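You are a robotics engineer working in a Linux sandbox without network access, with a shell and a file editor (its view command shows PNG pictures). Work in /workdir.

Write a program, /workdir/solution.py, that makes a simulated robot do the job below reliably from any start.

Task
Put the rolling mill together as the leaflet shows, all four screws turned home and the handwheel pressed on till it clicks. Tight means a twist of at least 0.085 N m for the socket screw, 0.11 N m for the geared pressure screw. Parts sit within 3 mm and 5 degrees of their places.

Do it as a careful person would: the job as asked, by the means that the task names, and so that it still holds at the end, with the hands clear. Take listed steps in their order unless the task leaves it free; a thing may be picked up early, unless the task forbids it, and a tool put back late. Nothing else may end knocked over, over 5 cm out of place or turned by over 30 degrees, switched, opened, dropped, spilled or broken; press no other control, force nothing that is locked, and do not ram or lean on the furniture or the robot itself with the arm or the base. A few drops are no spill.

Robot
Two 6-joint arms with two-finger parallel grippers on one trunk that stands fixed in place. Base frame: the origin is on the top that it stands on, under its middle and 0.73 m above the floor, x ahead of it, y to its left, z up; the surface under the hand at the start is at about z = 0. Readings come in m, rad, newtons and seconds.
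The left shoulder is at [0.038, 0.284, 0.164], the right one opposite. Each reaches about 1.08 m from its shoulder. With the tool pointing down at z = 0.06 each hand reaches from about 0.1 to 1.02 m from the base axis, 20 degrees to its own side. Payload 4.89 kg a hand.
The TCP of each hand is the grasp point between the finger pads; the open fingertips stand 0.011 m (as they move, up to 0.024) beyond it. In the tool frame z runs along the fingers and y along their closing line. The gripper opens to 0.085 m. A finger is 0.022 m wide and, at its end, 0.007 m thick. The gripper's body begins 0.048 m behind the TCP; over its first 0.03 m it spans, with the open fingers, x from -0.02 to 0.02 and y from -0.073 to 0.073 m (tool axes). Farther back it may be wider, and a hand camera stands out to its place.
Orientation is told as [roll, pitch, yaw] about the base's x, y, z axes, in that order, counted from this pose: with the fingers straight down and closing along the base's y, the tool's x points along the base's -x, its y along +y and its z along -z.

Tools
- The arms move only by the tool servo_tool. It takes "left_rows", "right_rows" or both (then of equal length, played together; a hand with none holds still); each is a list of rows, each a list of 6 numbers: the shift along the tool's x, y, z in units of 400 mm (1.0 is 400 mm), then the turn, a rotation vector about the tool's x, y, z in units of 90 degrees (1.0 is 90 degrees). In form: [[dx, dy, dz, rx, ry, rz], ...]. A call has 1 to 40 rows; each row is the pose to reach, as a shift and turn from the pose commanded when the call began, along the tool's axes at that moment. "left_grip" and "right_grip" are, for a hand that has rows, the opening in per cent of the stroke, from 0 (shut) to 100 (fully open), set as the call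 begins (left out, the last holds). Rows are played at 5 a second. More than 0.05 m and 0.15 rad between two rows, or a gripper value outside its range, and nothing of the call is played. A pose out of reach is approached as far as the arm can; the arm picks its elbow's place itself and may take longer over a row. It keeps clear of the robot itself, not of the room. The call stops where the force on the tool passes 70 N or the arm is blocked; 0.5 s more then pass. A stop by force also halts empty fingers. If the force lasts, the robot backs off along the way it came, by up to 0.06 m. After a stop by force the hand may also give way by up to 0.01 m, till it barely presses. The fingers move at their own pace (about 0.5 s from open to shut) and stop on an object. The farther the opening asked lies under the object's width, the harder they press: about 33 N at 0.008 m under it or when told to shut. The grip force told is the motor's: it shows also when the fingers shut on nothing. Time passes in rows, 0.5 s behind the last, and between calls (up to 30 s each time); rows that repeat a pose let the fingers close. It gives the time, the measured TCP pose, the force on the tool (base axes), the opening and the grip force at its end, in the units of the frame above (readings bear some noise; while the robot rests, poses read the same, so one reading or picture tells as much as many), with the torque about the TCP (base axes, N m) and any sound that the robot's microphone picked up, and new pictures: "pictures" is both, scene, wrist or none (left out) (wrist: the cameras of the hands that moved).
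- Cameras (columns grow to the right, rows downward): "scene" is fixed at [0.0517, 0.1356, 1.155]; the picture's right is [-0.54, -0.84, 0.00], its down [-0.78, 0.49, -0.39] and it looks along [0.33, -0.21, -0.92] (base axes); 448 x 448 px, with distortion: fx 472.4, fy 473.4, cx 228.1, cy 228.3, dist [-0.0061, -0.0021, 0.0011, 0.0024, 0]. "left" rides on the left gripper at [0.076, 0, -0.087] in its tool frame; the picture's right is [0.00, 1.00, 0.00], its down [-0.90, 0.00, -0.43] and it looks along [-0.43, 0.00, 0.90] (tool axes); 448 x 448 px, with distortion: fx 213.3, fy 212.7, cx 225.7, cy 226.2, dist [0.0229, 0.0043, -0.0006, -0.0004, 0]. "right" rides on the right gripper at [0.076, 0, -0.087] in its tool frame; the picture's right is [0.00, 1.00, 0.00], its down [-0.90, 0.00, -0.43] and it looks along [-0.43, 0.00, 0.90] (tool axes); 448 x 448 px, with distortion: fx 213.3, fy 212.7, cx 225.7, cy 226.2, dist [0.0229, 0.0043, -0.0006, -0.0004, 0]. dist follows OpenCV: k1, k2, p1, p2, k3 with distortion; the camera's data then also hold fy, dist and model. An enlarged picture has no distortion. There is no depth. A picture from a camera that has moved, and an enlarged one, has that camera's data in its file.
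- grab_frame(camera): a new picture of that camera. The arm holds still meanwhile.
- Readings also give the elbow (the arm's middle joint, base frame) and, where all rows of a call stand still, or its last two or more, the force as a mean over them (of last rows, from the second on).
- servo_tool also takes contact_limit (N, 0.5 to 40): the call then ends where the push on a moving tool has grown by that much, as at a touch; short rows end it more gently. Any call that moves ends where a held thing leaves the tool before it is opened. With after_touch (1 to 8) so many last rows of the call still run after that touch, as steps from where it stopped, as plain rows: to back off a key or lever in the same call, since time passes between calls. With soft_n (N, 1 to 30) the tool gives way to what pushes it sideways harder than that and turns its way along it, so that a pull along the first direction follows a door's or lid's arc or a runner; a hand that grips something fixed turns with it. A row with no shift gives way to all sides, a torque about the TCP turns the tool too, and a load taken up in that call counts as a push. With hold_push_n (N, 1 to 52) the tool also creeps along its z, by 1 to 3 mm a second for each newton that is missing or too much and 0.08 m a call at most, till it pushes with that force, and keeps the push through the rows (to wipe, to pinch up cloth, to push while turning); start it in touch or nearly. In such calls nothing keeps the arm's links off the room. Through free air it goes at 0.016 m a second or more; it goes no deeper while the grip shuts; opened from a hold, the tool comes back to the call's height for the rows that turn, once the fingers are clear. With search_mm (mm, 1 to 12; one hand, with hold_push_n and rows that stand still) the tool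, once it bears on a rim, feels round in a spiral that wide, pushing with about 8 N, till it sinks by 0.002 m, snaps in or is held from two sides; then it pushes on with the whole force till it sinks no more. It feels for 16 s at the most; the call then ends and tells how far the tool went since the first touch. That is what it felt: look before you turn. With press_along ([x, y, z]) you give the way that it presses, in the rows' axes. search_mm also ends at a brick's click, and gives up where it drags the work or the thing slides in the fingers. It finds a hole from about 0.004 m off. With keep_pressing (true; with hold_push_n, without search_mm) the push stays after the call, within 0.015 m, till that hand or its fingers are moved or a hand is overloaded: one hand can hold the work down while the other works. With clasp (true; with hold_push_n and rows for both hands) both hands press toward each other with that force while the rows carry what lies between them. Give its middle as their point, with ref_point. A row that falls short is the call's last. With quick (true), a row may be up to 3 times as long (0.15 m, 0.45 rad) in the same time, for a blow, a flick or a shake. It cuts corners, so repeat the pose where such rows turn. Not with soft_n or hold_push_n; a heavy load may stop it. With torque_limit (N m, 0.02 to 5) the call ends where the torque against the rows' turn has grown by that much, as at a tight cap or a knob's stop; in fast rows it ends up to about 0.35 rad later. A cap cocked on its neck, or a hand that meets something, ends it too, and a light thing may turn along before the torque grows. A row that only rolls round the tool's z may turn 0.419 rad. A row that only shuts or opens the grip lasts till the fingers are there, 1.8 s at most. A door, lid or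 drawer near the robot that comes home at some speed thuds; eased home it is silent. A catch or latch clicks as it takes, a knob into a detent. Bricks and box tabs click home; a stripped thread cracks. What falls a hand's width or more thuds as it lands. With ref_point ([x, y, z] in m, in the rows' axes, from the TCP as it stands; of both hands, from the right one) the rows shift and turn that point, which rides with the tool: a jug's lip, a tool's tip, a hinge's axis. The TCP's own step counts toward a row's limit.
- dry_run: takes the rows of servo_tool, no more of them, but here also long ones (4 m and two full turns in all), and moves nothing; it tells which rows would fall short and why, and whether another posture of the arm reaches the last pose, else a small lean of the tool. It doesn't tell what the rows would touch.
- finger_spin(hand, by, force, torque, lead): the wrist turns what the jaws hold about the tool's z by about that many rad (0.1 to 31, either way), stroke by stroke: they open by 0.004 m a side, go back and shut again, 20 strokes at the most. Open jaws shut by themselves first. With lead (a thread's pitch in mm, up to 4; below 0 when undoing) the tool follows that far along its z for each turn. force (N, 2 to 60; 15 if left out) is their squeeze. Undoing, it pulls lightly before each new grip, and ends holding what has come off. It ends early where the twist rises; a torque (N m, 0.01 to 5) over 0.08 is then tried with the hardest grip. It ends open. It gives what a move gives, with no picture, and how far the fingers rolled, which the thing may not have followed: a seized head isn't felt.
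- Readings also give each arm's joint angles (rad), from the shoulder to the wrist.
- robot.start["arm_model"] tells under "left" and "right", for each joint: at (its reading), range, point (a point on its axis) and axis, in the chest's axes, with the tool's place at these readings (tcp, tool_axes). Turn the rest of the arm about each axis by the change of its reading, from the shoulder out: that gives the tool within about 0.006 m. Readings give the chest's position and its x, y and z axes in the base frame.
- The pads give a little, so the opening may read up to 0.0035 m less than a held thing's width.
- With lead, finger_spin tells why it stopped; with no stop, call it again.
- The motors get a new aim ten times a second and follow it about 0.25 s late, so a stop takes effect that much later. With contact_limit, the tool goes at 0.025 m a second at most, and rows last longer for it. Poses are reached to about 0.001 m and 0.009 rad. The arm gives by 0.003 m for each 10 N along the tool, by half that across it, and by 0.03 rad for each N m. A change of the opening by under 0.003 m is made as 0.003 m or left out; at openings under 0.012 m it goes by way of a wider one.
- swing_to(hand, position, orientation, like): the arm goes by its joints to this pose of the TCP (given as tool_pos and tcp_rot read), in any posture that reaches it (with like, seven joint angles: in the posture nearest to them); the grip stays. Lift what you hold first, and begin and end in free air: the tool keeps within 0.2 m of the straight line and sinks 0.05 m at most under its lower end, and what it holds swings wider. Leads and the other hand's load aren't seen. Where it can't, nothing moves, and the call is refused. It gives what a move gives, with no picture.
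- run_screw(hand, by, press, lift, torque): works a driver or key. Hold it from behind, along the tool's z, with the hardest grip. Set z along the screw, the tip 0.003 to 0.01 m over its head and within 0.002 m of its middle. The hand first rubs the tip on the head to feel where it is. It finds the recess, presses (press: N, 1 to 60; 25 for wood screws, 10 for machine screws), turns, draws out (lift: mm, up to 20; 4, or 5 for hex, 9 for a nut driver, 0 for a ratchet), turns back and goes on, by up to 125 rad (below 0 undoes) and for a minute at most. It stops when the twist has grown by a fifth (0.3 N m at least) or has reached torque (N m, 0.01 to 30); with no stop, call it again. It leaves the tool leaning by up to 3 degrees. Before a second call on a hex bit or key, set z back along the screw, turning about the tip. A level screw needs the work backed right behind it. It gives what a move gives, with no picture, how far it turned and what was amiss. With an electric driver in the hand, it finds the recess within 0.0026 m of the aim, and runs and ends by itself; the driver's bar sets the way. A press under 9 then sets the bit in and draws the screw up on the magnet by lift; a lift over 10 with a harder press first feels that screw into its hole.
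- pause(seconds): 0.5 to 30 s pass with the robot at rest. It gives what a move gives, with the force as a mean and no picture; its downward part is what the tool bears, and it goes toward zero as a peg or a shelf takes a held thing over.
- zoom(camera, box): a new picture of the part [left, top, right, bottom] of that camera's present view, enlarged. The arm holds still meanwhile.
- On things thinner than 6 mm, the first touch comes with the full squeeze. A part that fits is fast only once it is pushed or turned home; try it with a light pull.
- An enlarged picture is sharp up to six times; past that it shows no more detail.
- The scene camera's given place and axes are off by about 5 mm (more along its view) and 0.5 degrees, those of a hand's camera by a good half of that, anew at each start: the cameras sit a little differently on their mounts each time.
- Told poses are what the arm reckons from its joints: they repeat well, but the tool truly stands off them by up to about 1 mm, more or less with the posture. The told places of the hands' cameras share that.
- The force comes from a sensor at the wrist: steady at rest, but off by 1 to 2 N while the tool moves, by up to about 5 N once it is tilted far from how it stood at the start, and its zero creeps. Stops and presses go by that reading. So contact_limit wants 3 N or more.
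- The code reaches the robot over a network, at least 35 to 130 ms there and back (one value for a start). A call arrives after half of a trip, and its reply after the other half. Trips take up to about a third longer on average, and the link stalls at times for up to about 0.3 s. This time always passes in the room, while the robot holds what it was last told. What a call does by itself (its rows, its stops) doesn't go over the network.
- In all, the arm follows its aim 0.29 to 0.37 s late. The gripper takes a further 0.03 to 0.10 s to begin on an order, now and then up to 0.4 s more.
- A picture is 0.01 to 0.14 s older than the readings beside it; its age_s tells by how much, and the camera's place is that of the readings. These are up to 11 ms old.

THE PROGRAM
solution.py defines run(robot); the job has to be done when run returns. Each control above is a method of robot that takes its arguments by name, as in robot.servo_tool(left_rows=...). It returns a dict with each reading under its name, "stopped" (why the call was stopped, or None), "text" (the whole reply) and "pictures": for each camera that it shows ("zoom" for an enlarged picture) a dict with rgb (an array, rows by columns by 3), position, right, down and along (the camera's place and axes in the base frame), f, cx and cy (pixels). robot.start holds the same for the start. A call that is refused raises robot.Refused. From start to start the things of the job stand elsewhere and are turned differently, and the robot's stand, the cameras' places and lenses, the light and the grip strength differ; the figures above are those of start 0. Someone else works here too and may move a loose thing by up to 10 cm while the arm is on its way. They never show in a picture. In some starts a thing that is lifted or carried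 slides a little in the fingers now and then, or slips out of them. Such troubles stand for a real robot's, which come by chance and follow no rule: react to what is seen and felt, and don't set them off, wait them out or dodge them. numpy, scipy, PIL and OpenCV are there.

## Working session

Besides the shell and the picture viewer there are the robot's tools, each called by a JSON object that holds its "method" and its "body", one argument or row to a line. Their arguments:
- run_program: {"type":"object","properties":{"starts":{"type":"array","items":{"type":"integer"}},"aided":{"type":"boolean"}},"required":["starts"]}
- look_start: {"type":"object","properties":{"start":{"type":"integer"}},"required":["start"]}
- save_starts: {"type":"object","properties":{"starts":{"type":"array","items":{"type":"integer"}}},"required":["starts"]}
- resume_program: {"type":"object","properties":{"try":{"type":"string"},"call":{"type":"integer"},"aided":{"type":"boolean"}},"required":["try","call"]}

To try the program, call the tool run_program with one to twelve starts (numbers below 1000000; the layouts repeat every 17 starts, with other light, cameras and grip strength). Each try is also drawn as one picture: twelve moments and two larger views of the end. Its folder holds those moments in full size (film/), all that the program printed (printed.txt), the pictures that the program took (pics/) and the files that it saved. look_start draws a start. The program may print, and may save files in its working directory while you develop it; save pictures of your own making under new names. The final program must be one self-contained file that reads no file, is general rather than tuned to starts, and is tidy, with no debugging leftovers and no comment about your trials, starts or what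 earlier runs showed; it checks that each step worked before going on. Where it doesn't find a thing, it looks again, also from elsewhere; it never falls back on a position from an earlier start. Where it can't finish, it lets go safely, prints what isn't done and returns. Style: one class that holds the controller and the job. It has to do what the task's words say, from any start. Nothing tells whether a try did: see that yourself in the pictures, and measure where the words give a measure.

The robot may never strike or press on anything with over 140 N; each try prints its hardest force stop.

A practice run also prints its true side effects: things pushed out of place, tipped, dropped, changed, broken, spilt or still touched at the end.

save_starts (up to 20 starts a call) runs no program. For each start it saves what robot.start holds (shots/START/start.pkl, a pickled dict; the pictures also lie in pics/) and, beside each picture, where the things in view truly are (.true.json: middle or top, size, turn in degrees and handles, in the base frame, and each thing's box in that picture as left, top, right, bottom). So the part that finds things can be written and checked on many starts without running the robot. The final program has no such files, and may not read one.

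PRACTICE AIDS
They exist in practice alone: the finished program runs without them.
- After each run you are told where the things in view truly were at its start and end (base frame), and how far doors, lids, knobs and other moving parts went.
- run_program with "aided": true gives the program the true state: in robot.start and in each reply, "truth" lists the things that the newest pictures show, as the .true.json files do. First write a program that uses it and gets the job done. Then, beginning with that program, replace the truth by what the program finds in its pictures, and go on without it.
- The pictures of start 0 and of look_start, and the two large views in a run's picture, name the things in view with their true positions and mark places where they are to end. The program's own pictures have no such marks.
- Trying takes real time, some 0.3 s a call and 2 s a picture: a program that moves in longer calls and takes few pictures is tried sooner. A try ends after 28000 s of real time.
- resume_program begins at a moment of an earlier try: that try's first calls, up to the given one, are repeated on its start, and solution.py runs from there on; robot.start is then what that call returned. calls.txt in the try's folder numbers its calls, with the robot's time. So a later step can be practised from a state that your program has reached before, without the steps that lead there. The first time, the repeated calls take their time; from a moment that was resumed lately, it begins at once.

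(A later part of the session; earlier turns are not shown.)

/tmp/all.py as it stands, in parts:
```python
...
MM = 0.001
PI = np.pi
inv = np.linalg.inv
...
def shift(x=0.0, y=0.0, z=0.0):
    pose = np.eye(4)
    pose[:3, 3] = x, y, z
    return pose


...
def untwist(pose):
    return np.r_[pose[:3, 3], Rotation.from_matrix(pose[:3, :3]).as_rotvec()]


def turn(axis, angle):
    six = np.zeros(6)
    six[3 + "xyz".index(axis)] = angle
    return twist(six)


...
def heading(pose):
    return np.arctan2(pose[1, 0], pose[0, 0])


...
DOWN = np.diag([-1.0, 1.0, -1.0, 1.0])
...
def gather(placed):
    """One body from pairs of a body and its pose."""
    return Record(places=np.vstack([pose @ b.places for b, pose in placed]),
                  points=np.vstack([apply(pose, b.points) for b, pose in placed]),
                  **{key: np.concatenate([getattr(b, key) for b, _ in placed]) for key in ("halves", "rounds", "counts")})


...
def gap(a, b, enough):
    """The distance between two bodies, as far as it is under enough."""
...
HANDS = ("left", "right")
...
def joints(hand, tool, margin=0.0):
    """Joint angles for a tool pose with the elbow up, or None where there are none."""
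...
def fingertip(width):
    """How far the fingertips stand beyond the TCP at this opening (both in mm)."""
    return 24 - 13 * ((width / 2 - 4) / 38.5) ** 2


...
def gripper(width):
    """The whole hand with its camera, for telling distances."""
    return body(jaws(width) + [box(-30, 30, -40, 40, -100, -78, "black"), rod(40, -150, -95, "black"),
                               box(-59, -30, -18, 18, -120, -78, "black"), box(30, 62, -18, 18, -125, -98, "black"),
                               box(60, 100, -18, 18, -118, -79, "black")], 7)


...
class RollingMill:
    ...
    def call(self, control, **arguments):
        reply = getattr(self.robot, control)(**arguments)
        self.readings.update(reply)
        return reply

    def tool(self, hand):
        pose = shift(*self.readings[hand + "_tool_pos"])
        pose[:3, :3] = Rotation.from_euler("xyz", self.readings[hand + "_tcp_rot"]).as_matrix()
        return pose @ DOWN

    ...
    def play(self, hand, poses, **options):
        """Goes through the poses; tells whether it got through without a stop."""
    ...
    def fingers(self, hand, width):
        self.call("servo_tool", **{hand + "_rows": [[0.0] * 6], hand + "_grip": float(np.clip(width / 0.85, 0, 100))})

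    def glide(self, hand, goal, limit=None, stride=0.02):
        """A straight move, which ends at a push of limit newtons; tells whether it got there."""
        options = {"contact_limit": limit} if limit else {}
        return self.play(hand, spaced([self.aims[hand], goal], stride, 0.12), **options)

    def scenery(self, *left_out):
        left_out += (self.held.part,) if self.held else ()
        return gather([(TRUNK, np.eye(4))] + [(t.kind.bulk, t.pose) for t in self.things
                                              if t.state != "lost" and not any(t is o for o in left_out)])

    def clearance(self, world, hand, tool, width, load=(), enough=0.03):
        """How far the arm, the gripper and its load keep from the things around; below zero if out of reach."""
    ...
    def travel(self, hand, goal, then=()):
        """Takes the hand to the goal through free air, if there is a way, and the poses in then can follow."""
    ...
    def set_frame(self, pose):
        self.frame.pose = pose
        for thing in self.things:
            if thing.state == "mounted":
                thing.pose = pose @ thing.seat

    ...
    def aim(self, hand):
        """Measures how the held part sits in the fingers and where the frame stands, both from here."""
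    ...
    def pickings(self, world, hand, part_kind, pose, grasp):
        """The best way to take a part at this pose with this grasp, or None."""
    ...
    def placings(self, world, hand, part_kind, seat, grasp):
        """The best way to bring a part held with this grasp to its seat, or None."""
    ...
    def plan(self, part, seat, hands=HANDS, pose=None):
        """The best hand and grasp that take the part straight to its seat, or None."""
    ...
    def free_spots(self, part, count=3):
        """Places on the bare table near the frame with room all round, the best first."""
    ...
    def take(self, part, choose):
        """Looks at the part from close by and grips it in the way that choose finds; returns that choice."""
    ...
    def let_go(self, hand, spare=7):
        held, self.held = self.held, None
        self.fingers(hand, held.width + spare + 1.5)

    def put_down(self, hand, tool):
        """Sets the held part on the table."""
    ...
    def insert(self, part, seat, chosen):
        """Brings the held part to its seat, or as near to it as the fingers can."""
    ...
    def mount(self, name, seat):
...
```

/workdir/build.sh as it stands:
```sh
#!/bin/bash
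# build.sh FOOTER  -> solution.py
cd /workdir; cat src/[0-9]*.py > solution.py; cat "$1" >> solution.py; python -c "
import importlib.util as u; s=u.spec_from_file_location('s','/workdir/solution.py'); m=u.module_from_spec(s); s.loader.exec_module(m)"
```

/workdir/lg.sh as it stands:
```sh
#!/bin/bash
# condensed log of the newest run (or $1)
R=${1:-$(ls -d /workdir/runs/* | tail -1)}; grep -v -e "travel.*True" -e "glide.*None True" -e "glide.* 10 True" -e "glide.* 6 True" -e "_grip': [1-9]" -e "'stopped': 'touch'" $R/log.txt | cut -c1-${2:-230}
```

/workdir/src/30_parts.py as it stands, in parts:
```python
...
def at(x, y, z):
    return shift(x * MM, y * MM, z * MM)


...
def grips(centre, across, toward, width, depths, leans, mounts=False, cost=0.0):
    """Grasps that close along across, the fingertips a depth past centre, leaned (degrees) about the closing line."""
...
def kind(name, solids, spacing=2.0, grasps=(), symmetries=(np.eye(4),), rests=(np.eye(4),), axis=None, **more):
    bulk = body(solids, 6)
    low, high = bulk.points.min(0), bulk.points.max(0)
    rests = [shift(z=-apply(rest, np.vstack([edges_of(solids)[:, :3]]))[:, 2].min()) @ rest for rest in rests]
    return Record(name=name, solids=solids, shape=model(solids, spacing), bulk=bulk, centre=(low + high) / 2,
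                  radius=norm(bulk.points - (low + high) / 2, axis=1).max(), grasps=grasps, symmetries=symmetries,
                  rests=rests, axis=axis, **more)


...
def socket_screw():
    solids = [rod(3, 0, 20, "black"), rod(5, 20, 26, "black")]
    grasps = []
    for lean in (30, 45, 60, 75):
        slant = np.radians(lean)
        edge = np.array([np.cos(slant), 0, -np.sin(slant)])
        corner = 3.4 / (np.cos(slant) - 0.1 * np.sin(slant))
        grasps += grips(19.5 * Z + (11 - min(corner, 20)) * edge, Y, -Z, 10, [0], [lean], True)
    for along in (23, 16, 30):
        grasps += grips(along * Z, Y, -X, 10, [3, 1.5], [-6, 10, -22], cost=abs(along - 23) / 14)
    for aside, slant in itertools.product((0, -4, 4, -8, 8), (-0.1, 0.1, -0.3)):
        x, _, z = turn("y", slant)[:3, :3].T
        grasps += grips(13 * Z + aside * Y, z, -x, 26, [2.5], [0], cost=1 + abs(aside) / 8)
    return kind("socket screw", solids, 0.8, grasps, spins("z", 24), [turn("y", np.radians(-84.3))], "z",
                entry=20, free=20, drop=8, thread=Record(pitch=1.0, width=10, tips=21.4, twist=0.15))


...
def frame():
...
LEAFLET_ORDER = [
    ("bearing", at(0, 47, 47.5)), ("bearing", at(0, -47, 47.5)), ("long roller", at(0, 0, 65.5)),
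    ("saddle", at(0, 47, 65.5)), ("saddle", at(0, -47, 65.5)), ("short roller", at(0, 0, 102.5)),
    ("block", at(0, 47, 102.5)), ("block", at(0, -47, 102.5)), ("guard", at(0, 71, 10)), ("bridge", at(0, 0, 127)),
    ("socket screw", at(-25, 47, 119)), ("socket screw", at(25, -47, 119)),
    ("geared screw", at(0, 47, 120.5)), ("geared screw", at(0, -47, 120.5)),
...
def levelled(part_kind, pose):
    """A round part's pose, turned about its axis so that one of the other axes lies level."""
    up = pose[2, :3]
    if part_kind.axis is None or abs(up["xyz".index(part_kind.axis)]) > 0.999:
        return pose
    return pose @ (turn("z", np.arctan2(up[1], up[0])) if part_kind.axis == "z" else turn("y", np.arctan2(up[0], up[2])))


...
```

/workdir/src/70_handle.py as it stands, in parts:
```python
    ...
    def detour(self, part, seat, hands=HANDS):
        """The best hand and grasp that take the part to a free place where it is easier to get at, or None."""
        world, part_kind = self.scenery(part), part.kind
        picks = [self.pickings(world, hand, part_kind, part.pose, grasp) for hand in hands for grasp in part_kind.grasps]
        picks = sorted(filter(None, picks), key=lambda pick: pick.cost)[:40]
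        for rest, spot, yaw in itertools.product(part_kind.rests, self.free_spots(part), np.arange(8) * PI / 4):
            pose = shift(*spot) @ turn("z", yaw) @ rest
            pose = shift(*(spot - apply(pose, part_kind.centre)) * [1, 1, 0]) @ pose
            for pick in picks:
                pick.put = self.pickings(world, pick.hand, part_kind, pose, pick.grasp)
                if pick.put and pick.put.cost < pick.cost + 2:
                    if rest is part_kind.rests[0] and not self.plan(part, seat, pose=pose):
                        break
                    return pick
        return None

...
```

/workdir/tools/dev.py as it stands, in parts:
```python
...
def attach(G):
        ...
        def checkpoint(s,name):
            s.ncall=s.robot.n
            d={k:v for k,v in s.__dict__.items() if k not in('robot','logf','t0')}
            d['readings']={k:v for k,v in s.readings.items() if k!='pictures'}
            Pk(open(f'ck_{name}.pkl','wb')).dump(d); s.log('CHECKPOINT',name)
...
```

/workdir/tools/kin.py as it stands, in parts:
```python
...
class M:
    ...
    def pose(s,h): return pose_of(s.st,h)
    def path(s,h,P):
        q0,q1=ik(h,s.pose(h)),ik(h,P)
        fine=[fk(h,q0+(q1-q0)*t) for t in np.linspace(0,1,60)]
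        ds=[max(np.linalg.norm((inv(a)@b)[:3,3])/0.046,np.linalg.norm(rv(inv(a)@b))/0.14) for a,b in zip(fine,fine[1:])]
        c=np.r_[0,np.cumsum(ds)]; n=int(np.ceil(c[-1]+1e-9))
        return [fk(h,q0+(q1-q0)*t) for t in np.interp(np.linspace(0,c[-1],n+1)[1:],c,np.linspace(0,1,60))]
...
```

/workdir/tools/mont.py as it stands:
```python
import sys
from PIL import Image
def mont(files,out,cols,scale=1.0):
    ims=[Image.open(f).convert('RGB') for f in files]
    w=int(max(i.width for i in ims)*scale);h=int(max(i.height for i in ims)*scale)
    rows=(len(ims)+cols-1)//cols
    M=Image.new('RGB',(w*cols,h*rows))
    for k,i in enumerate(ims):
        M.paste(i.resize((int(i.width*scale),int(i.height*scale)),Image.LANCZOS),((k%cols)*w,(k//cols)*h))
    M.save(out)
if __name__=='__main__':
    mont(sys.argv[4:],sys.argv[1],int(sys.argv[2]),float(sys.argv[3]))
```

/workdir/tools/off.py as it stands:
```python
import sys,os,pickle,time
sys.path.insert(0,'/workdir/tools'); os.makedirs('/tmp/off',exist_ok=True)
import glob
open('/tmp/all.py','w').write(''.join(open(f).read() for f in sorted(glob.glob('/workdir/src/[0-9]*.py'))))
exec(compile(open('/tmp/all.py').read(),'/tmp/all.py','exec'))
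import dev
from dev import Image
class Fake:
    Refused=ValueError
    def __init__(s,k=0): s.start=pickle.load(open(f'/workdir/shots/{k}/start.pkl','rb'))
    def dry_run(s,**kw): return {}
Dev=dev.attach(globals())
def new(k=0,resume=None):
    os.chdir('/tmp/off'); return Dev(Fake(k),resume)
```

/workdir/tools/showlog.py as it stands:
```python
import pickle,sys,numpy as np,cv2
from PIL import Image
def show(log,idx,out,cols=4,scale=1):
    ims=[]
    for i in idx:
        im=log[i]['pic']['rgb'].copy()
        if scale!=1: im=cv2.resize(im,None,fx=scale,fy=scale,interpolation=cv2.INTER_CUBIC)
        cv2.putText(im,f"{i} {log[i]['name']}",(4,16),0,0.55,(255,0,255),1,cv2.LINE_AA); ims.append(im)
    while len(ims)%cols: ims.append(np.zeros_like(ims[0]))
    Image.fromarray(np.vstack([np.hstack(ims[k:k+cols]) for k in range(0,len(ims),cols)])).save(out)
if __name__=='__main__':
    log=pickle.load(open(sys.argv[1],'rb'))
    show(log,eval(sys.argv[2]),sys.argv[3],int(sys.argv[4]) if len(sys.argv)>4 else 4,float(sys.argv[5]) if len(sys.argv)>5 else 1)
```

```bash
cd /workdir && sed -i 's/(-0.1, 0.1, -0.3)):/(-0.1, -0.4, 0.25)):/' src/30_parts.py && cat >> /tmp/t.py <<'EOF'
EOF
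cat > /tmp/t.py <<'EOF'
exec(open('/workdir/tools/off.py').read())
m=new(0,'/workdir/runs/014_start0/ck_a.pkl')
m.barred={h:[] for h in HANDS}
p=[t for t in m.things if t.kind.name=='socket screw' and t.state=='loose'][0]
w=m.scenery(p)
print([ (t.kind.name,t.state) for t in m.things])
for i,g in enumerate(p.kind.grasps):
    k=m.pickings(w,'right',p.kind,p.pose,g)
    if k: print(i,g.width,'%.2f'%k.cost,k.opening,k.tool[:3,2])
print(m.free_spots(p))
print([ (g.pose[2,2].round(2), bool(m.placings(w,'right',p.kind,LEAFLET_ORDER[11][1],g))) for g in p.kind.grasps if g.mounts])
g=p.kind.grasps[-8]; tool=levelled(p.kind,p.pose)@g.pose; print(tool)
for o in (46,38,33,26): print(m.clearance(w,'right',tool,o,enough=0.008))
EOF
python /tmp/t.py
```

```text
[('frame', 'fixed'), ('rest', 'fixed'), ('board', 'fixed'), ('key', 'fixed'), ('leaflet', 'fixed'), ('leaflet', 'fixed'), ('bearing', 'mounted'), ('bearing', 'mounted'), ('saddle', 'mounted'), ('saddle', 'mounted'), ('block', 'mounted'), ('block', 'mounted'), ('long roller', 'mounted'), ('short roller', 'mounted'), ('guard', 'mounted'), ('bridge', 'mounted'), ('geared screw', 'loose'), ('geared screw', 'loose'), ('tee', 'loose'), ('wheel', 'loose'), ('socket screw', 'mounted'), ('socket screw', 'loose')]
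[array([ 0.22, -0.1 , -0.  ]), array([ 0.22, -0.02, -0.  ]), array([ 0.46,  0.1 , -0.  ])]
[(np.float64(-0.87), True), (np.float64(-0.87), True), (np.float64(-0.71), False), (np.float64(-0.71), False), (np.float64(-0.5), False), (np.float64(-0.5), False), (np.float64(-0.26), True), (np.float64(-0.26), True)]
[[-0.94  0.33  0.12  0.38]
 [ 0.35  0.88  0.32 -0.33]
 [-0.    0.34 -0.94  0.03]
 [ 0.    0.    0.    1.  ]]
-0.004423960469406497
-0.005942385060137632
-0.006873550775685483
-0.008154115532723851
```

```bash
cd /workdir && cat > /tmp/t.py <<'EOF'
exec(open('/workdir/tools/off.py').read())
m=new(0,'/workdir/runs/014_start0/ck_a.pkl')
m.barred={h:[] for h in HANDS}
p=[t for t in m.things if t.kind.name=='socket screw' and t.state=='loose'][0]
w=m.scenery(p)
for i,g in enumerate(p.kind.grasps):
    tool=levelled(p.kind,p.pose)@g.pose
    if g.width==26 and tool[2,2]<-0.99:
        b=gather([(gripper(33),tool)])
        print(i,tool[:3,3]*1000,[(t.kind.name,round(gap(b,gather([(t.kind.bulk,t.pose)]),0.008)*1000,1)) for t in m.things if t is not p and gap(b,gather([(t.kind.bulk,t.pose)]),0.008)<0.008], m.clearance(w,'right',tool,33,enough=0.008))
for r in ('005','007'):
    log=pickle.load(open(f'/workdir/runs/{r}_start0/log.pkl','rb'))
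    print([(i,l['name']) for i,l in enumerate(log)])
EOF
python /tmp/t.py
```

```text
44 [ 389.   -323.89   31.1 ] [('board', np.float64(-8.4)), ('wheel', np.float64(-5.9))] -0.008449595006258592
45 [ 389.   -323.89   31.1 ] [('board', np.float64(-8.4)), ('wheel', np.float64(-5.9))] -0.008449595006258592
50 [ 385.25 -322.5    31.1 ] [('board', np.float64(-8.5)), ('wheel', np.float64(-2.3))] -0.008454970211556043
51 [ 385.25 -322.5    31.1 ] [('board', np.float64(-8.5)), ('wheel', np.float64(-2.3))] -0.008454970211556043
56 [ 392.75 -325.29   31.1 ] [('board', np.float64(-7.9)), ('wheel', np.float64(-7.6))] -0.007916798018607443
57 [ 392.75 -325.29   31.1 ] [('board', np.float64(-7.9)), ('wheel', np.float64(-7.6))] -0.007916798018607443
62 [ 381.5 -321.1   31.1] [('board', np.float64(-8.5)), ('wheel', np.float64(1.2))] -0.008454970211556043
63 [ 381.5 -321.1   31.1] [('board', np.float64(-8.5)), ('wheel', np.float64(1.2))] -0.008454970211556043
68 [ 396.5  -326.68   31.1 ] [('board', np.float64(-4.2)), ('wheel', np.float64(-7.6))] -0.007602589113787098
69 [ 396.5  -326.68   31.1 ] [('board', np.float64(-4.2)), ('wheel', np.float64(-7.6))] -0.007602589113787098
[(0, 'frame'), (1, 'frameL'), (2, 'frameR'), (3, 'frame'), (4, 'frameL'), (5, 'frameR'), (6, 'frame'), (7, 'frameL'), (8, 'frameLb'), (9, 'frame'), (10, 'frameL'), (11, 'frameR'), (12, 'gs'), (13, 'frame'), (14, 'frameL'), (15, 'frameR'), (16, 'gs'), (17, 'sad'), (18, 'sad'), (19, 'sad'), (20, 'gg'), (21, 'gg'), (22, 'gg'), (23, 'gg'), (24, 'rol'), (25, 'lrG'), (26, 'lrE'), (27, 'srG'), (28, 'srE'), (29, 'rol'), (30, 'lrG'), (31, 'lrE'), (32, 'rol'), (33, 'lrG'), (34, 'srG'), (35, 'blk'), (36, 'gs'), (37, 'blk'), (38, 'gs'), (39, 'br'), (40, 'bea'), (41, 'bea'), (42, 'bea'), (43, 'blk'), (44, 'br'), (45, 'br'), (46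, 'br'), (47, 'sc'), (48, 'board'), (49, 'tee'), (50, 'hk'), (51, 's2'), (52, 'tee'), (53, 'hk'), (54, 'hw'), (55, 's2'), (56, 'hw'), (57, 'hw'), (58, 'hw'), (59, 'hw'), (60, 'hw'), (61, 'hk'), (62, 'tee'), (63, 'leaf'), (64, 'leaf'), (65, 'leaf'), (66, 'leaf'), (67, 'leaf'), (68, 'leaf'), (69, 'leaf'), (70, 'leaf'), (71, 'leaf'), (72, 'leaf'), (73, 'leaf'), (74, 'leaf'), (75, 'leaf'), (76, 'leaf'), (77, 'leaf'), (78, 'leaf')]
[(0, 'frame'), (1, 'frame'), (2, 'g2'), (3, 'gs'), (4, 'frame'), (5, 'frame'), (6, 'gs'), (7, 'br'), (8, 'br'), (9, 'sc'), (10, 'bea'), (11, 'br'), (12, 'br'), (13, 'br'), (14, 'sc'), (15, 'bea'), (16, 'bea'), (17, 'br'), (18, 'sc'), (19, 'mast'), (20, 'board'), (21, 'rbase'), (22, 'board'), (23, 'hw'), (24, 'tee'), (25, 'board'), (26, 'hw'), (27, 'tee'), (28, 'g2'), (29, 'board'), (30, 'hw'), (31, 'tee'), (32, 'leaf'), (33, 'leaf'), (34, 'grip'), (35, 'own'), (36, 'tip'), (37, 'grip'), (38, 'own'), (39, 'tip'), (40, 'grip'), (41, 'own'), (42, 'tip'), (43, 'arm'), (44, 'grip'), (45, 'grip'), (46, 'grip'), (47, 'arm')]
```

```bash
cd /workdir && python tools/showlog.py runs/005_start0/log.pkl "[48,51,55,54,57,59]" v/a.png 3 1.0
```

```text
(no output)
```

View /workdir/v/a.png

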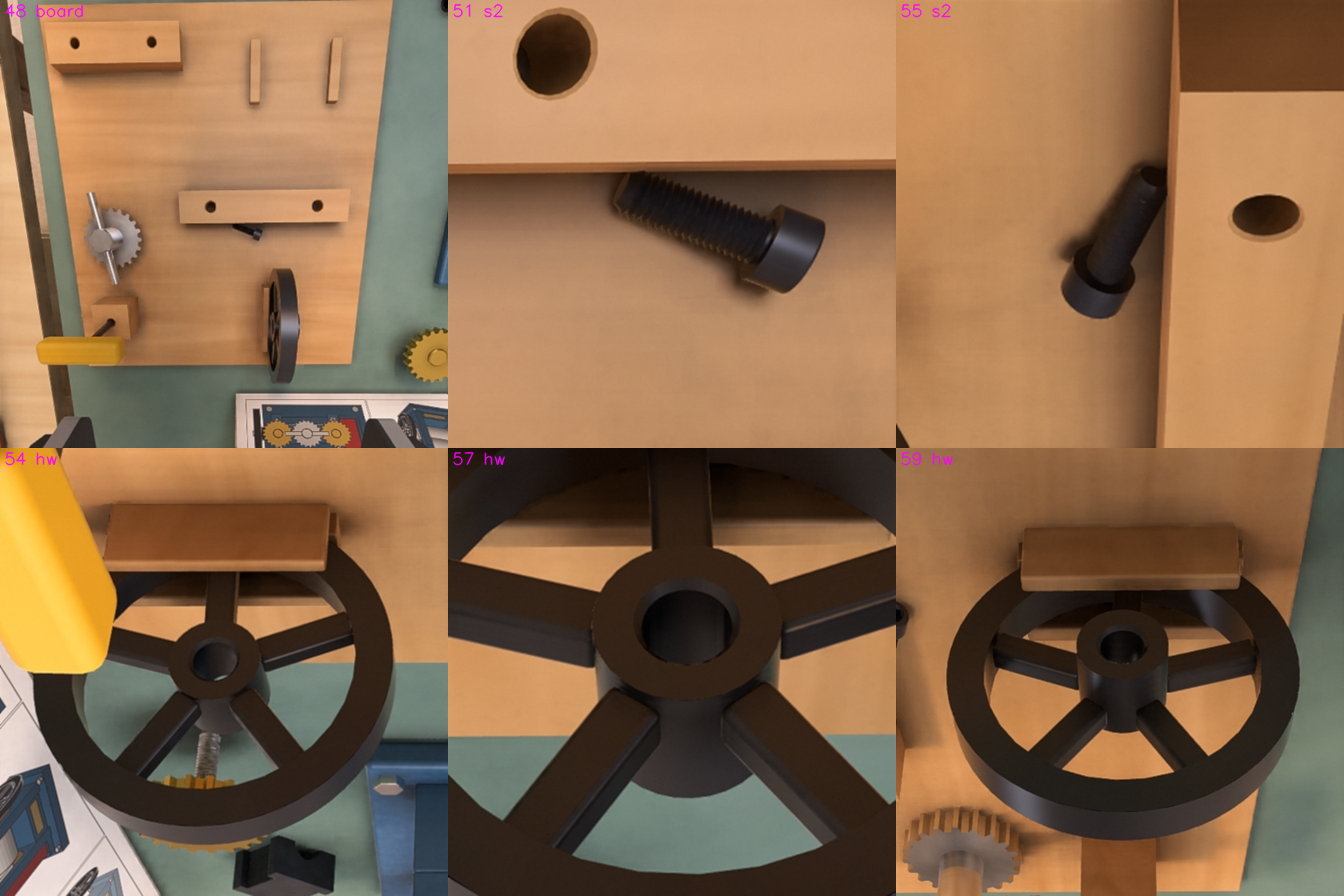

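```bash
cd /workdir && python - <<'EOF'
s=open('src/30_parts.py').read()
old=s[s.index("    for aside, slant in"):s.index('    return kind("socket screw"')]
new='''    for aside, (swivel, slant) in itertools.product(range(-10, 11, 2), [(0, -0.4), (0, 0.25)]
                                                    + [(s, -0.1) for s in np.radians(range(-30, 31, 10))]):
        x, y, z = (turn("y", slant) @ turn("x", swivel))[:3, :3].T
        if abs(aside + 13 * y[2]) < 11.5 and abs(aside - 13 * y[2]) < 12:
            grasps += grips(13 * Z + aside * y, z, -x, 27, [2.5], [0], cost=1 + abs(aside) / 10 + abs(swivel))
'''
s=s.replace(old,new)
s=s.replace('''    return Record(name=name, solids=solids,''','''    grasps = sorted(grasps, key=lambda grasp: grasp.cost)
    return Record(name=name, solids=solids,''')
open('src/30_parts.py','w').write(s)
s=open('src/70_handle.py').read()
old=s[s.index("        picks = [self.pickings("):s.index("        for rest, spot, yaw in")]
new='''        picks = []
        for grasp, hand in itertools.product(part_kind.grasps, hands):
            if len(picks) > 11 and grasp.cost > picks[11].cost:
                break
            pick = self.pickings(world, hand, part_kind, part.pose, grasp)
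            picks = sorted(picks + [pick] * bool(pick), key=lambda p: p.cost)
'''
s=s.replace(old,new)
open('src/70_handle.py','w').write(s)
EOF
cat > /tmp/t.py <<'EOF'
exec(open('/workdir/tools/off.py').read())
m=new(0,'/workdir/runs/014_start0/ck_a.pkl')
m.barred={h:[] for h in HANDS}
p=[t for t in m.things if t.kind.name=='socket screw' and t.state=='loose'][0]
print(len(p.kind.grasps))
w=m.scenery(p); t=time.time()
for i,g in enumerate(p.kind.grasps):
    k=m.pickings(w,'right',p.kind,p.pose,g)
    if k: print(i,g.width,'%.2f'%k.cost,k.opening,k.tool[:3,2])
print(time.time()-t)
t=time.time(); c=m.detour(p,LEAFLET_ORDER[11][1]); print(time.time()-t)
print(c.cost,c.hand,c.opening,c.grasp.width,c.tool,c.put.tool)
EOF
python /tmp/t.py
```

```text
194
132 27 4.10 47 [ 0.  0. -1.]
2.5025947093963623
5.407681941986084
3.7346622170664006 left 47 27 [[-1.    0.01  0.    0.39]
 [ 0.01  1.    0.   -0.32]
 [-0.    0.   -1.    0.03]
 [ 0.    0.    0.    1.  ]] [[ 0.34 -0.94  0.    0.22]
 [-0.94 -0.34  0.   -0.1 ]
 [ 0.   -0.   -1.    0.02]
 [ 0.    0.    0.    1.  ]]
```

```bash
cd /workdir && cat > src/75_drive.py <<'EOF'

    # ------------------------------------------------------------ turning screws

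    def stroke_range(self, hand, tool, width):
        """The pose that begins the longest clear turn of the hand about the tool's z, and how long that is."""
        world, step, best = self.scenery(), 0.2, (0.0, None)
        poses = [tool @ turn("z", k * step) for k in range(64)]
        wrists = [joints(hand, pose, 0.25) for pose in poses]
        clear = [q is not None and self.clearance(world, hand, pose, width, enough=0.002) > 0.8 * MM
                 for pose, q in zip(poses[:32], wrists)]
        for first in range(32):
            last = first
            while clear[first] and last - first < 25 and clear[(last + 1) % 32] and wrists[last + 1] is not None \
                    and abs(wrists[last + 1][5] - wrists[last][5]) < 2 * step:
                last += 1
            best = max(best, ((last - first) * step, poses[first]), key=lambda b: b[0])
        return best[1], best[0]

    def roll(self, hand, angle, step, **options):
        """Turns the hand about the tool's z; tells whether it got through without a stop."""
        count = int(abs(angle) / step) + 1
        return self.play(hand, [self.aims[hand] @ turn("z", angle * k / count) for k in range(1, count + 1)], **options)
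EOF
cat > foot/a.py <<'EOF'


def run(robot):
    import sys, traceback
    sys.path.insert(0, '/workdir/tools')
    import dev
    m = dev.attach(globals())(robot, '/workdir/runs/014_start0/ck_a.pkl')
    h = 'right'
    try:
        name, seat = LEAFLET_ORDER[11]
        part = [t for t in m.things if t.kind.name == name and t.state == 'loose'][0]
        m.barred = {hand: [] for hand in HANDS}
        c = m.take(part, lambda hands: m.detour(part, seat, [h]))
        m.put_down(h, c.put.tool)
        m.checkpoint('relay')
        m.mount(name, seat)
        m.checkpoint('s2')
        th = part.kind.thread
        def truth():
            r = m.robot.grab_frame(camera=h)
            return [(t['yaw'], t['centre']) for t in r['truth'] if t['name'] == 'socket screw' and t['centre'][2] > 0.1 and t['centre'][1] < -0.1]
        part.state = 'lost'
        tool = m.frame.pose @ seat @ at(0, 0, 22 + fingertip(10)) @ DOWN
        first, span = m.stroke_range(h, tool, 17)
        m.log('span', span)
        m.fingers(h, 17)
        m.travel(h, shift(z=0.03) @ first)
        m.glide(h, first, 5)
        for k in range(10):
            m.fingers(h, 0)
            ok = m.roll(h, span, 0.4, torque_limit=0.08)
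            m.log(k, ok, 'F', np.array(m.readings[h + '_ft_force']), 'T', np.array(m.readings[h + '_torque']), truth())
            m.fingers(h, 17)
            back = untwist(inv(m.aims[h]) @ first)[5] % (2 * PI) - 2 * PI
            m.roll(h, back, 0.4)
            m.glide(h, first)
            if not ok: break
        m.checkpoint('s2down')
    except Exception:
        traceback.print_exc(file=m.logf); print('failed')
EOF
./build.sh foot/a.py
```

```text
(no output)
```

{"method": "resume_program", "body": {
  "try": "014_start0",
  "call": 377,
  "aided": true
}}

```text
start 0: the program ran to its end; ended at 647 s after 11 calls; force stops 0; side effects: none; picture: runs/019_start0/film.png
truly, at the start (base frame, m): bronze bearing middle [0.157, -0.01, 0.009], turned -71.0 degrees; bronze bearing middle [0.642, 0.243, 0.009], turned 86.0 degrees; white nylon saddle middle [0.504, 0.103, 0.019], turned -78.0 degrees; white nylon saddle middle [0.551, 0.254, 0.019], turned 110.0 degrees; black pressure block middle [0.248, 0.007, 0.009], turned 166.0 degrees; black pressure block middle [0.476, -0.03, 0.009], turned -135.0 degrees; long roller middle [0.278, 0.149, 0.031], turned -177.0 degrees; short roller middle [0.349, 0.164, 0.031], turned -177.0 degrees; red gear guard middle [0.456, 0.237, 0.059], turned 13.0 degrees; blue bridge middle [0.197, -0.094, 0.02], turned 166.0 degrees; geared tee handle middle [0.397, -0.439, 0.027], turned -169.0 degrees; socket screw middle [0.224, -0.173, 0.004], turned -175.0 degrees; geared pressure screw middle [0.31, -0.074, 0.021], turned -76.0 degrees; geared pressure screw middle [0.491, -0.154, 0.021], turned 51.0 degrees; black handwheel middle [0.462, -0.292, 0.053], turned 1.0 degrees; yellow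 hex key middle [0.464, -0.438, 0.064], turned -89.0 degrees
truly, at the end (base frame, m): bronze bearing middle [0.378, -0.127, 0.057], turned -90.0 degrees; white nylon saddle middle [0.378, -0.127, 0.085], turned -90.0 degrees; black pressure block middle [0.378, -0.127, 0.112], turned -90.0 degrees; long roller middle [0.378, -0.084, 0.066], turned -180.0 degrees; short roller middle [0.378, -0.075, 0.103], turned -180.0 degrees; red gear guard middle [0.378, -0.009, 0.071], turned -90.0 degrees; blue bridge middle [0.378, -0.08, 0.147], turned -90.0 degrees; geared tee handle middle [0.397, -0.439, 0.027], turned -169.0 degrees; socket screw middle [0.389, -0.324, 0.01], turned -174.0 degrees; geared pressure screw middle [0.31, -0.074, 0.021], turned -76.0 degrees; geared pressure screw middle [0.491, -0.154, 0.021], turned 51.0 degrees; black handwheel middle [0.462, -0.292, 0.053], turned 1.0 degrees; yellow hex key middle [0.464, -0.438, 0.064], turned -89.0 degrees; mill parts board middle [0.373, -0.349, 0.023], turned -89.0 degrees; rolling mill leaflet middle [0.64, -0.118, 0.133], turned -89.0 degrees; pearl thumb nut middle [0.298, 0.48, 0.121], turned -90.0 degrees
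failed
```

```bash
cd /workdir && ./lg.sh "" 260
```

```text
[384 t637 r12]  match socket screw 2 score 0.39 at [ 386.25 -322.78   11.29] moved [-2.76  1.08  1.13 -2.49 -2.82 -1.26]
[384 t637 r12]  match socket screw 1 score 0.39 at [ 387.26 -322.61    9.41] moved [1.01 0.17 0.   0.   0.   0.26]
[384 t637 r15] grip socket screw right cost 4.60 open 47 tool z [-0. -0. -1.] at [ 393.25 -322.73   30.27]
[386 t644 r22]  glide 55.9 6 False err [  0.14  -0.69 -16.23   0.26   0.1    0.  ] F [1.9 0.2 2.5]
Traceback (most recent call last):
  File "solution.py", line 1161, in run
    c = m.take(part, lambda hands: m.detour(part, seat, [h]))
  File "solution.py", line 1040, in take
    self.grip(part, chosen)
    ~~~~~~~~~^^^^^^^^^^^^^^
  File "/workdir/tools/dev.py", line 79, in grip
    return super().grip(part,c)
           ~~~~~~~~~~~~^^^^^^^^
  File "solution.py", line 1056, in grip
    raise RuntimeError(f"the fingers missed the {part.kind.name}")
RuntimeError: the fingers missed the socket screw
```

```bash
cd /workdir && python tools/mont.py v/a.png 3 1.0 runs/019_start0/v/*.jpg
```

```text
(no output)
```

View /workdir/v/a.png

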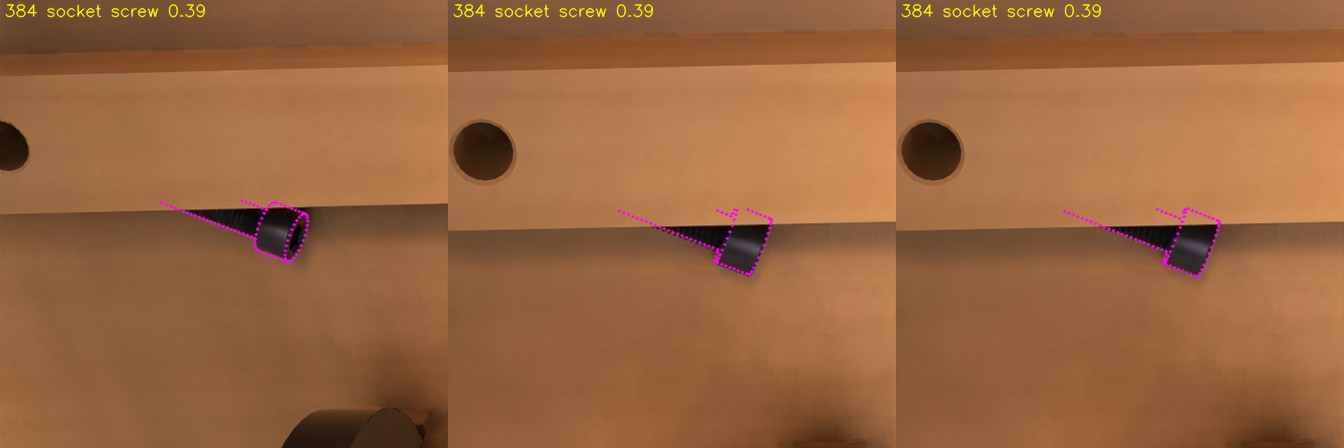

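```bash
cd /workdir
cat > foot/a.py <<'EOF'


def run(robot):
    import sys, traceback
    sys.path.insert(0, '/workdir/tools')
    import dev
    m = dev.attach(globals())(robot, '/workdir/runs/014_start0/ck_a.pkl')
    h = 'right'
    try:
        name, seat = LEAFLET_ORDER[13]
        part = [t for t in m.things if t.kind.name == name and t.state == 'loose'][1]
        m.barred = {hand: [] for hand in HANDS}
        c = m.take(part, lambda hands: m.plan(part, seat, [h]))
        m.set_frame(m.cameras[h].frame)
        place = m.placings(m.scenery(), h, part.kind, seat, c.grasp)
        target = inv(m.frame.pose) @ place.tool @ m.held.nominal
        def tool_at(distance):
            return shift(z=distance * MM) @ m.frame.pose @ target @ inv(m.held.grip)
        def truth():
            r = m.robot.grab_frame(camera=h)
            return [(t['yaw'], t['centre'], t['tilt']) for t in r['truth'] if t['name'] == 'geared pressure screw' and t['centre'][2] > 0.1]
        m.travel(h, tool_at(33))
        m.aim(h)
        m.checkpoint('hover')
        m.glide(h, tool_at(22), 6)
        m.glide(h, tool_at(10), 4, 0.001)
        m.log('up', (inv(tool_at(0)) @ m.tool(h))[2, 3] / -MM, truth(), 'q6', m.readings[h + '_joint angles'][-1])
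        m.checkpoint('touch')
        for k in range(4):
            m.roll(h, 0.7, 0.3, hold_push_n=4)
            m.log('up', (inv(tool_at(0)) @ m.tool(h))[2, 3] / -MM, truth(), 'q6', m.readings[h + '_joint angles'][-1])
        m.let_go(h, 5)
        m.log(truth())
        part.state = 'lost'
        m.checkpoint('started')
        tool = m.frame.pose @ seat @ at(0, 0, 33.5 + fingertip(45)) @ DOWN
        first, span = m.stroke_range(h, tool, 51)
        m.log('span', span)
        m.glide(h, shift(z=0.03) @ m.aims[h])
        m.travel(h, shift(z=0.04) @ first)
        m.glide(h, first, 5)
        for k in range(25):
            m.fingers(h, 0)
            ok = m.roll(h, span, 0.4, torque_limit=0.08)
            m.log(k, ok, 'F', np.array(m.readings[h + '_ft_force']), 'T', np.array(m.readings[h + '_torque']), truth())
            m.fingers(h, 51)
            back = untwist(inv(m.aims[h]) @ first)[5] % (2 * PI) - 2 * PI
            m.roll(h, back, 0.4)
            m.glide(h, first)
            if not ok: break
        m.checkpoint('down')
    except Exception:
        traceback.print_exc(file=m.logf); print('failed')
EOF
./build.sh foot/a.py
```

```text
(no output)
```

{"method": "resume_program", "body": {
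  "try": "014_start0",
  "call": 377,
  "aided": true
}}

```text
start 0: the program ran to its end; ended at 754 s after 78 calls; force stops 0; side effects: none; picture: runs/020_start0/film.png
truly, at the start (base frame, m): bronze bearing middle [0.157, -0.01, 0.009], turned -71.0 degrees; bronze bearing middle [0.642, 0.243, 0.009], turned 86.0 degrees; white nylon saddle middle [0.504, 0.103, 0.019], turned -78.0 degrees; white nylon saddle middle [0.551, 0.254, 0.019], turned 110.0 degrees; black pressure block middle [0.248, 0.007, 0.009], turned 166.0 degrees; black pressure block middle [0.476, -0.03, 0.009], turned -135.0 degrees; long roller middle [0.278, 0.149, 0.031], turned -177.0 degrees; short roller middle [0.349, 0.164, 0.031], turned -177.0 degrees; red gear guard middle [0.456, 0.237, 0.059], turned 13.0 degrees; blue bridge middle [0.197, -0.094, 0.02], turned 166.0 degrees; geared tee handle middle [0.397, -0.439, 0.027], turned -169.0 degrees; socket screw middle [0.224, -0.173, 0.004], turned -175.0 degrees; geared pressure screw middle [0.31, -0.074, 0.021], turned -76.0 degrees; geared pressure screw middle [0.491, -0.154, 0.021], turned 51.0 degrees; black handwheel middle [0.462, -0.292, 0.053], turned 1.0 degrees; yellow hex key middle [0.464, -0.438, 0.064], turned -89.0 degrees
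truly, at the end (base frame, m): bronze bearing middle [0.378, -0.127, 0.057], turned -90.0 degrees; bronze bearing middle [0.378, -0.032, 0.057], turned 90.0 degrees; white nylon saddle middle [0.378, -0.127, 0.085], turned -90.0 degrees; white nylon saddle middle [0.378, -0.033, 0.085], turned 90.0 degrees; black pressure block middle [0.378, -0.033, 0.112], turned 90.0 degrees; black pressure block middle [0.378, -0.127, 0.112], turned -90.0 degrees; long roller middle [0.378, -0.084, 0.066], turned -180.0 degrees; short roller middle [0.378, -0.075, 0.103], turned -180.0 degrees; red gear guard middle [0.378, -0.009, 0.071], turned -90.0 degrees; blue bridge middle [0.378, -0.08, 0.147], turned -90.0 degrees; geared tee handle middle [0.397, -0.439, 0.027], turned -169.0 degrees; socket screw middle [0.389, -0.324, 0.01], turned -174.0 degrees; socket screw middle [0.353, -0.033, 0.132], turned 23.0 degrees; geared pressure screw middle [0.31, -0.074, 0.021], turned -76.0 degrees; geared pressure screw middle [0.378, -0.127, 0.143], turned 149.0 degrees; black handwheel middle [0.462, -0.292, 0.053], turned 1.0 degrees
```

```bash
cd /workdir && ./lg.sh "" 220 | grep -v "_grip': 0.0"
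```

```text
[384 t635 r7]  match geared screw 2 score 0.65 at [ 490.03 -153.48   21.11] moved [-0.97  0.52  0.11 -0.44  0.35  1.97]
[384 t635 r7]  match geared screw 1 score 0.69 at [ 490.44 -153.7    20.28] moved [ 0.41 -0.22 -0.   -0.    0.    0.03]
[384 t635 r8] grip geared screw right cost 0.03 open 65 tool z [-0. -0. -1.] at [ 490.44 -153.7    50.28]
[393 t650 r28]  match geared screw 1 score 0.67 at [ 376.56 -126.22  174.82] moved [-0.03  0.91 -1.23  0.26  0.16 -0.41]
[394 t650 r30]  match frame 1 score 0.51 at [377.07 -64.21  66.81] moved [ 0.32  0.52 -0.   -0.   -0.   -0.02]
[394 t650 r30] CHECKPOINT hover
[396 t655 r37]  glide 11.8 4 False err [-0.08 -0.07 -0.02  0.09  0.15 -0.07] F [ 0.6 -2.7 -0.7]
[397 t655 r38] up 10.019699129918875 [(139.0, [0.378, -0.127, 0.151], 0)] q6 -0.084
[397 t655 r38] CHECKPOINT touch
[398 t656 r40]  call servo_tool right {'hold_push_n': 4} w45.2 F [0.9 0.9 1.6] T [-0.07  0.15  0.06] {}
[399 t656 r42] up 9.71576490014775 [(99.0, [0.378, -0.127, 0.15], 0)] q6 0.618
[400 t658 r44]  call servo_tool right {'hold_push_n': 4} w45.2 F [0.5 3.5 4.8] T [-0.18  0.03  0.07] {}
[401 t658 r45] up 9.51022801746415 [(59.0, [0.378, -0.127, 0.15], 0)] q6 1.321
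[402 t659 r49]  call servo_tool right {'hold_push_n': 4} w45.2 F [2.1 3.7 0.7] T [-0.07 -0.01  0.05] {}
[403 t659 r50] up 9.507733714004345 [(19.0, [0.378, -0.127, 0.15], 0)] q6 2.019
[404 t660 r53]  call servo_tool right {'hold_push_n': 4} w45.2 F [1.7 2.9 2.8] T [-0.11  0.03  0.05] {}
[405 t660 r54] up 9.407302199702372 [(-21.0, [0.378, -0.127, 0.15], 0)] q6 2.719
[407 t662 r58] [(-22.0, [0.378, -0.127, 0.15], 0)]
[407 t662 r58] CHECKPOINT started
[407 t662 r58] span 5.0
[413 t676 r74]  glide 40.1 5 True err [ 0.19  0.1   0.   -0.09 -0.22  0.15] F [0.4 0.2 0.8]
[416 t682 r86] 0 True F [ 6.2 -6.4  1.3] T [-0.09  0.47  0.04] [(52.0, [0.378, -0.127, 0.149], 0)]
[422 t692 r105] 1 True F [ 3.1 -8.6 -0.1] T [-0.12  0.34  0.03] [(126.0, [0.378, -0.127, 0.148], 0)]
[428 t704 r127] 2 True F [ 3.8 -6.   0.2] T [-0.2   0.05  0.04] [(-161.0, [0.378, -0.127, 0.147], 0)]
[434 t714 r145] 3 True F [ 4.1 -6.3  0.8] T [-0.15  0.23  0.04] [(-88.0, [0.378, -0.127, 0.146], 0)]
[440 t727 r166] 4 True F [ 4.5 -4.4  0.7] T [-0.38  0.19  0.04] [(-14.0, [0.378, -0.127, 0.145], 0)]
[446 t738 r187] 5 True F [ 5.  -7.   0.3] T [-0.11  0.24  0.05] [(61.0, [0.378, -0.127, 0.144], 0)]
[451 t748 r205]  call servo_tool right {'torque_limit': 0.08} w44.8 F [0.7 2.4 0.7] T [ 0.06 -0.11 -0.16] {'stopped': 'stopped in row 13 (right hand): the torque grew by the amount asked; the commanded pose is now the me
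[452 t748 r206] 6 False F [0.7 2.4 0.7] T [ 0.06 -0.11 -0.16] [(149.0, [0.378, -0.127, 0.143], 0)]
[455 t754 r212] CHECKPOINT down
```

```bash
cd /workdir && cat > foot/a.py <<'EOF'


def run(robot):
    import sys, traceback
    sys.path.insert(0, '/workdir/tools')
    import dev
    m = dev.attach(globals())(robot, '/workdir/runs/020_start0/ck_started.pkl')
    h = 'right'
    try:
        name, seat = LEAFLET_ORDER[13]
        def truth():
            r = m.robot.grab_frame(camera=h)
            return [(t['yaw'], t['centre'], t['tilt']) for t in r['truth'] if t['name'] == 'geared pressure screw' and t['centre'][2] > 0.1]
        def tool_at(up, yaw=0): return m.frame.pose @ seat @ at(0, 0, up + 33.5 + fingertip(45)) @ turn('z', yaw) @ DOWN
        m.glide(h, shift(z=0.03) @ m.aims[h])
        m.travel(h, tool_at(40)); m.glide(h, tool_at(9), 5)
        for k in range(3):
            r = m.call('finger_spin', hand=h, by=31, force=15, torque=0.25, lead=1.25)
            m.aims[h] = m.tool(h)
            m.log(f6(inv(tool_at(0)) @ m.tool(h)), truth(), 'q6', m.readings[h + '_joint angles'][-1])
            if 'torque' in str(r['stopped']): break
        m.checkpoint('spun')
        m.glide(h, shift(z=0.03) @ m.aims[h])
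        m.travel(h, tool_at(40)); m.glide(h, tool_at(1.5), 5)
        m.fingers(h, 0)
        def step(a):
            m.play(h, [m.aims[h] @ turn('z', a)] * 2)
            m.log('yaw %.1f' % np.degrees(heading(m.tool(h))), 'Tz', np.array(m.readings[h + '_torque'])[2], 'F', np.array(m.readings[h + '_ft_force']), truth())
        for k in range(8): step(-0.1)
        for k in range(16): step(0.06)
    except Exception:
        traceback.print_exc(file=m.logf); print('failed')
EOF
./build.sh foot/a.py
```

```text
(no output)
```

{"method": "resume_program", "body": {
  "try": "020_start0",
  "call": 407,
  "aided": true
}}

```text
start 0: the program ran to its end; ended at 864 s after 63 calls; force stops 0; side effects: mill adjuster1 is still touched; picture: runs/021_start0/film.png
truly, at the start (base frame, m): bronze bearing middle [0.157, -0.01, 0.009], turned -71.0 degrees; bronze bearing middle [0.642, 0.243, 0.009], turned 86.0 degrees; white nylon saddle middle [0.504, 0.103, 0.019], turned -78.0 degrees; white nylon saddle middle [0.551, 0.254, 0.019], turned 110.0 degrees; black pressure block middle [0.248, 0.007, 0.009], turned 166.0 degrees; black pressure block middle [0.476, -0.03, 0.009], turned -135.0 degrees; long roller middle [0.278, 0.149, 0.031], turned -177.0 degrees; short roller middle [0.349, 0.164, 0.031], turned -177.0 degrees; red gear guard middle [0.456, 0.237, 0.059], turned 13.0 degrees; blue bridge middle [0.197, -0.094, 0.02], turned 166.0 degrees; geared tee handle middle [0.397, -0.439, 0.027], turned -169.0 degrees; socket screw middle [0.224, -0.173, 0.004], turned -175.0 degrees; geared pressure screw middle [0.31, -0.074, 0.021], turned -76.0 degrees; geared pressure screw middle [0.491, -0.154, 0.021], turned 51.0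 degrees; black handwheel middle [0.462, -0.292, 0.053], turned 1.0 degrees; yellow hex key middle [0.464, -0.438, 0.064], turned -89.0 degrees
truly, at the end (base frame, m): bronze bearing middle [0.378, -0.127, 0.057], turned -90.0 degrees; bronze bearing middle [0.378, -0.032, 0.057], turned 90.0 degrees; white nylon saddle middle [0.378, -0.127, 0.085], turned -90.0 degrees; white nylon saddle middle [0.378, -0.033, 0.085], turned 90.0 degrees; black pressure block middle [0.378, -0.033, 0.112], turned 90.0 degrees; black pressure block middle [0.378, -0.127, 0.112], turned -90.0 degrees; long roller middle [0.378, -0.084, 0.066], turned -180.0 degrees; short roller middle [0.378, -0.075, 0.103], turned -180.0 degrees; red gear guard middle [0.378, -0.009, 0.071], turned -90.0 degrees; blue bridge middle [0.378, -0.08, 0.147], turned -90.0 degrees; geared tee handle middle [0.397, -0.439, 0.027], turned -169.0 degrees; socket screw middle [0.389, -0.324, 0.01], turned -174.0 degrees; socket screw middle [0.353, -0.033, 0.132], turned 22.0 degrees; geared pressure screw middle [0.31, -0.074, 0.021], turned -76.0 degrees; geared pressure screw middle [0.378, -0.127, 0.143], turned 139.0 degrees; black handwheel middle [0.462, -0.292, 0.053], turned 1.0 degrees
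```

```bash
cd /workdir && ./lg.sh "" 320 | grep -v "_grip': 0.0"
```

```text
[411 t670 r8]  glide 31.3 5 True err [ 0.42  0.2  -0.2  -0.02 -0.17 -0.15] F [ 0.  -0.6  0.7]
[412 t734 r96]  call finger_spin right {'by': 31, 'force': 15, 'torque': 0.25, 'lead': 1.25} w67.6 F [1.1 0.3 0.8] T [-0.1   0.14  0.03] {'fingers rolled': 17.977, 'strokes': 7}
[413 t734 r98] [ -0.99  -0.79  -6.5    0.59  -0.03 130.14] [(28.0, [0.378, -0.127, 0.147], 0)] q6 2.707
[414 t798 r181]  call finger_spin right {'by': 31, 'force': 15, 'torque': 0.25, 'lead': 1.25} w67.6 F [-0.2  0.2  0.6] T [-0.08 -0.05  0.04] {'fingers rolled': 15.708, 'strokes': 6}
[415 t798 r182] [ -1.09  -0.59  -4.6    0.7    0.39 130.2 ] [(-153.0, [0.378, -0.127, 0.143], 0)] q6 2.705
[416 t829 r212]  call finger_spin right {'by': 31, 'force': 15, 'torque': 0.25, 'lead': 1.25} w67.2 F [ 1.  -0.4  0.1] T [0.01 0.13 0.03] {'stopped': 'the twist at the wrist rose to the torque asked for', 'fingers rolled': 1.082, 'strokes': 4}
[417 t829 r213] [-0.49 -0.5  -4.8   0.45  0.7  23.68] [(140.0, [0.378, -0.127, 0.143], 0)] q6 0.848
[417 t829 r213] CHECKPOINT spun
[421 t835 r218]  glide 38.0 5 False err [-0.18 -0.   -2.   -0.02  0.23  0.14] F [ 0.4 -0.5  2.1]
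[424 t837 r223] yaw -175.0 Tz -0.16 F [ 0.4 -5.   3.1] [(146.0, [0.378, -0.127, 0.143], 0)]
[426 t838 r227] yaw -169.0 Tz -0.13 F [ 0.4 -5.6  4.3] [(152.0, [0.378, -0.127, 0.143], 0)]
[428 t840 r229] yaw -163.7 Tz -0.08 F [ 1.1 -6.   3.9] [(157.0, [0.378, -0.127, 0.143], 0)]
[430 t841 r232] yaw -157.6 Tz -0.04 F [ 1.  -5.4  3.8] [(163.0, [0.378, -0.127, 0.143], 0)]
[432 t842 r235] yaw -151.8 Tz 0.0 F [ 0.7 -5.5  3.6] [(169.0, [0.378, -0.127, 0.143], 0)]
[434 t843 r237] yaw -146.2 Tz 0.0 F [ 0.6 -5.3  4.4] [(175.0, [0.378, -0.127, 0.143], 0)]
[436 t844 r240] yaw -140.5 Tz 0.0 F [ 0.5 -4.5  3.4] [(-179.0, [0.378, -0.127, 0.143], 0)]
[438 t845 r242] yaw -134.5 Tz 0.0 F [ 0.7 -4.5  3.1] [(-173.0, [0.378, -0.127, 0.143], 0)]
[440 t847 r245] yaw -137.9 Tz 0.02 F [ 1.8 -4.   3.5] [(-177.0, [0.378, -0.127, 0.143], 0)]
[442 t848 r247] yaw -141.3 Tz 0.05 F [ 0.4 -4.6  3.5] [(180.0, [0.378, -0.127, 0.143], 0)]
[444 t849 r249] yaw -145.0 Tz 0.03 F [ 0.9 -4.7  3.5] [(176.0, [0.378, -0.127, 0.143], 0)]
[446 t850 r252] yaw -148.3 Tz 0.03 F [-0.2 -4.3  3.4] [(173.0, [0.378, -0.127, 0.143], 0)]
[448 t851 r254] yaw -151.6 Tz 0.03 F [ 1.4 -4.3  3.8] [(169.0, [0.378, -0.127, 0.143], 0)]
[450 t852 r257] yaw -155.0 Tz 0.03 F [ 1.2 -4.7  3.2] [(166.0, [0.378, -0.127, 0.143], 0)]
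[452 t854 r259] yaw -158.6 Tz 0.09 F [ 0.3 -4.4  3.8] [(162.0, [0.378, -0.127, 0.143], 0)]
[454 t855 r262] yaw -162.0 Tz 0.09 F [ 0.7 -5.   3.8] [(159.0, [0.378, -0.127, 0.143], 0)]
[456 t856 r264] yaw -165.3 Tz 0.12 F [ 0.6 -4.3  3.4] [(156.0, [0.378, -0.127, 0.143], 0)]
[458 t857 r267] yaw -168.6 Tz 0.14 F [ 0.6 -4.5  3.8] [(153.0, [0.378, -0.127, 0.143], 0)]
[460 t858 r269] yaw -172.1 Tz 0.19 F [ 0.5 -3.4  4.2] [(149.0, [0.378, -0.127, 0.143], 0)]
[462 t859 r271] yaw -175.5 Tz 0.2 F [ 0.3 -4.2  3.6] [(146.0, [0.378, -0.127, 0.143], 0)]
[464 t860 r274] yaw -179.0 Tz 0.21 F [ 1.4 -4.7  3.4] [(142.0, [0.378, -0.127, 0.143], 0)]
[466 t862 r276] yaw 177.6 Tz 0.23 F [ 1.8 -1.7  4. ] [(139.0, [0.378, -0.127, 0.143], 0)]
[468 t863 r279] yaw 175.0 Tz 0.66 F [-1.6 -3.4  4.2] [(139.0, [0.378, -0.127, 0.143], 0)]
[470 t864 r281] yaw 172.0 Tz 0.82 F [ 3.3 -2.3  2.6] [(139.0, [0.378, -0.127, 0.143], 0)]
```

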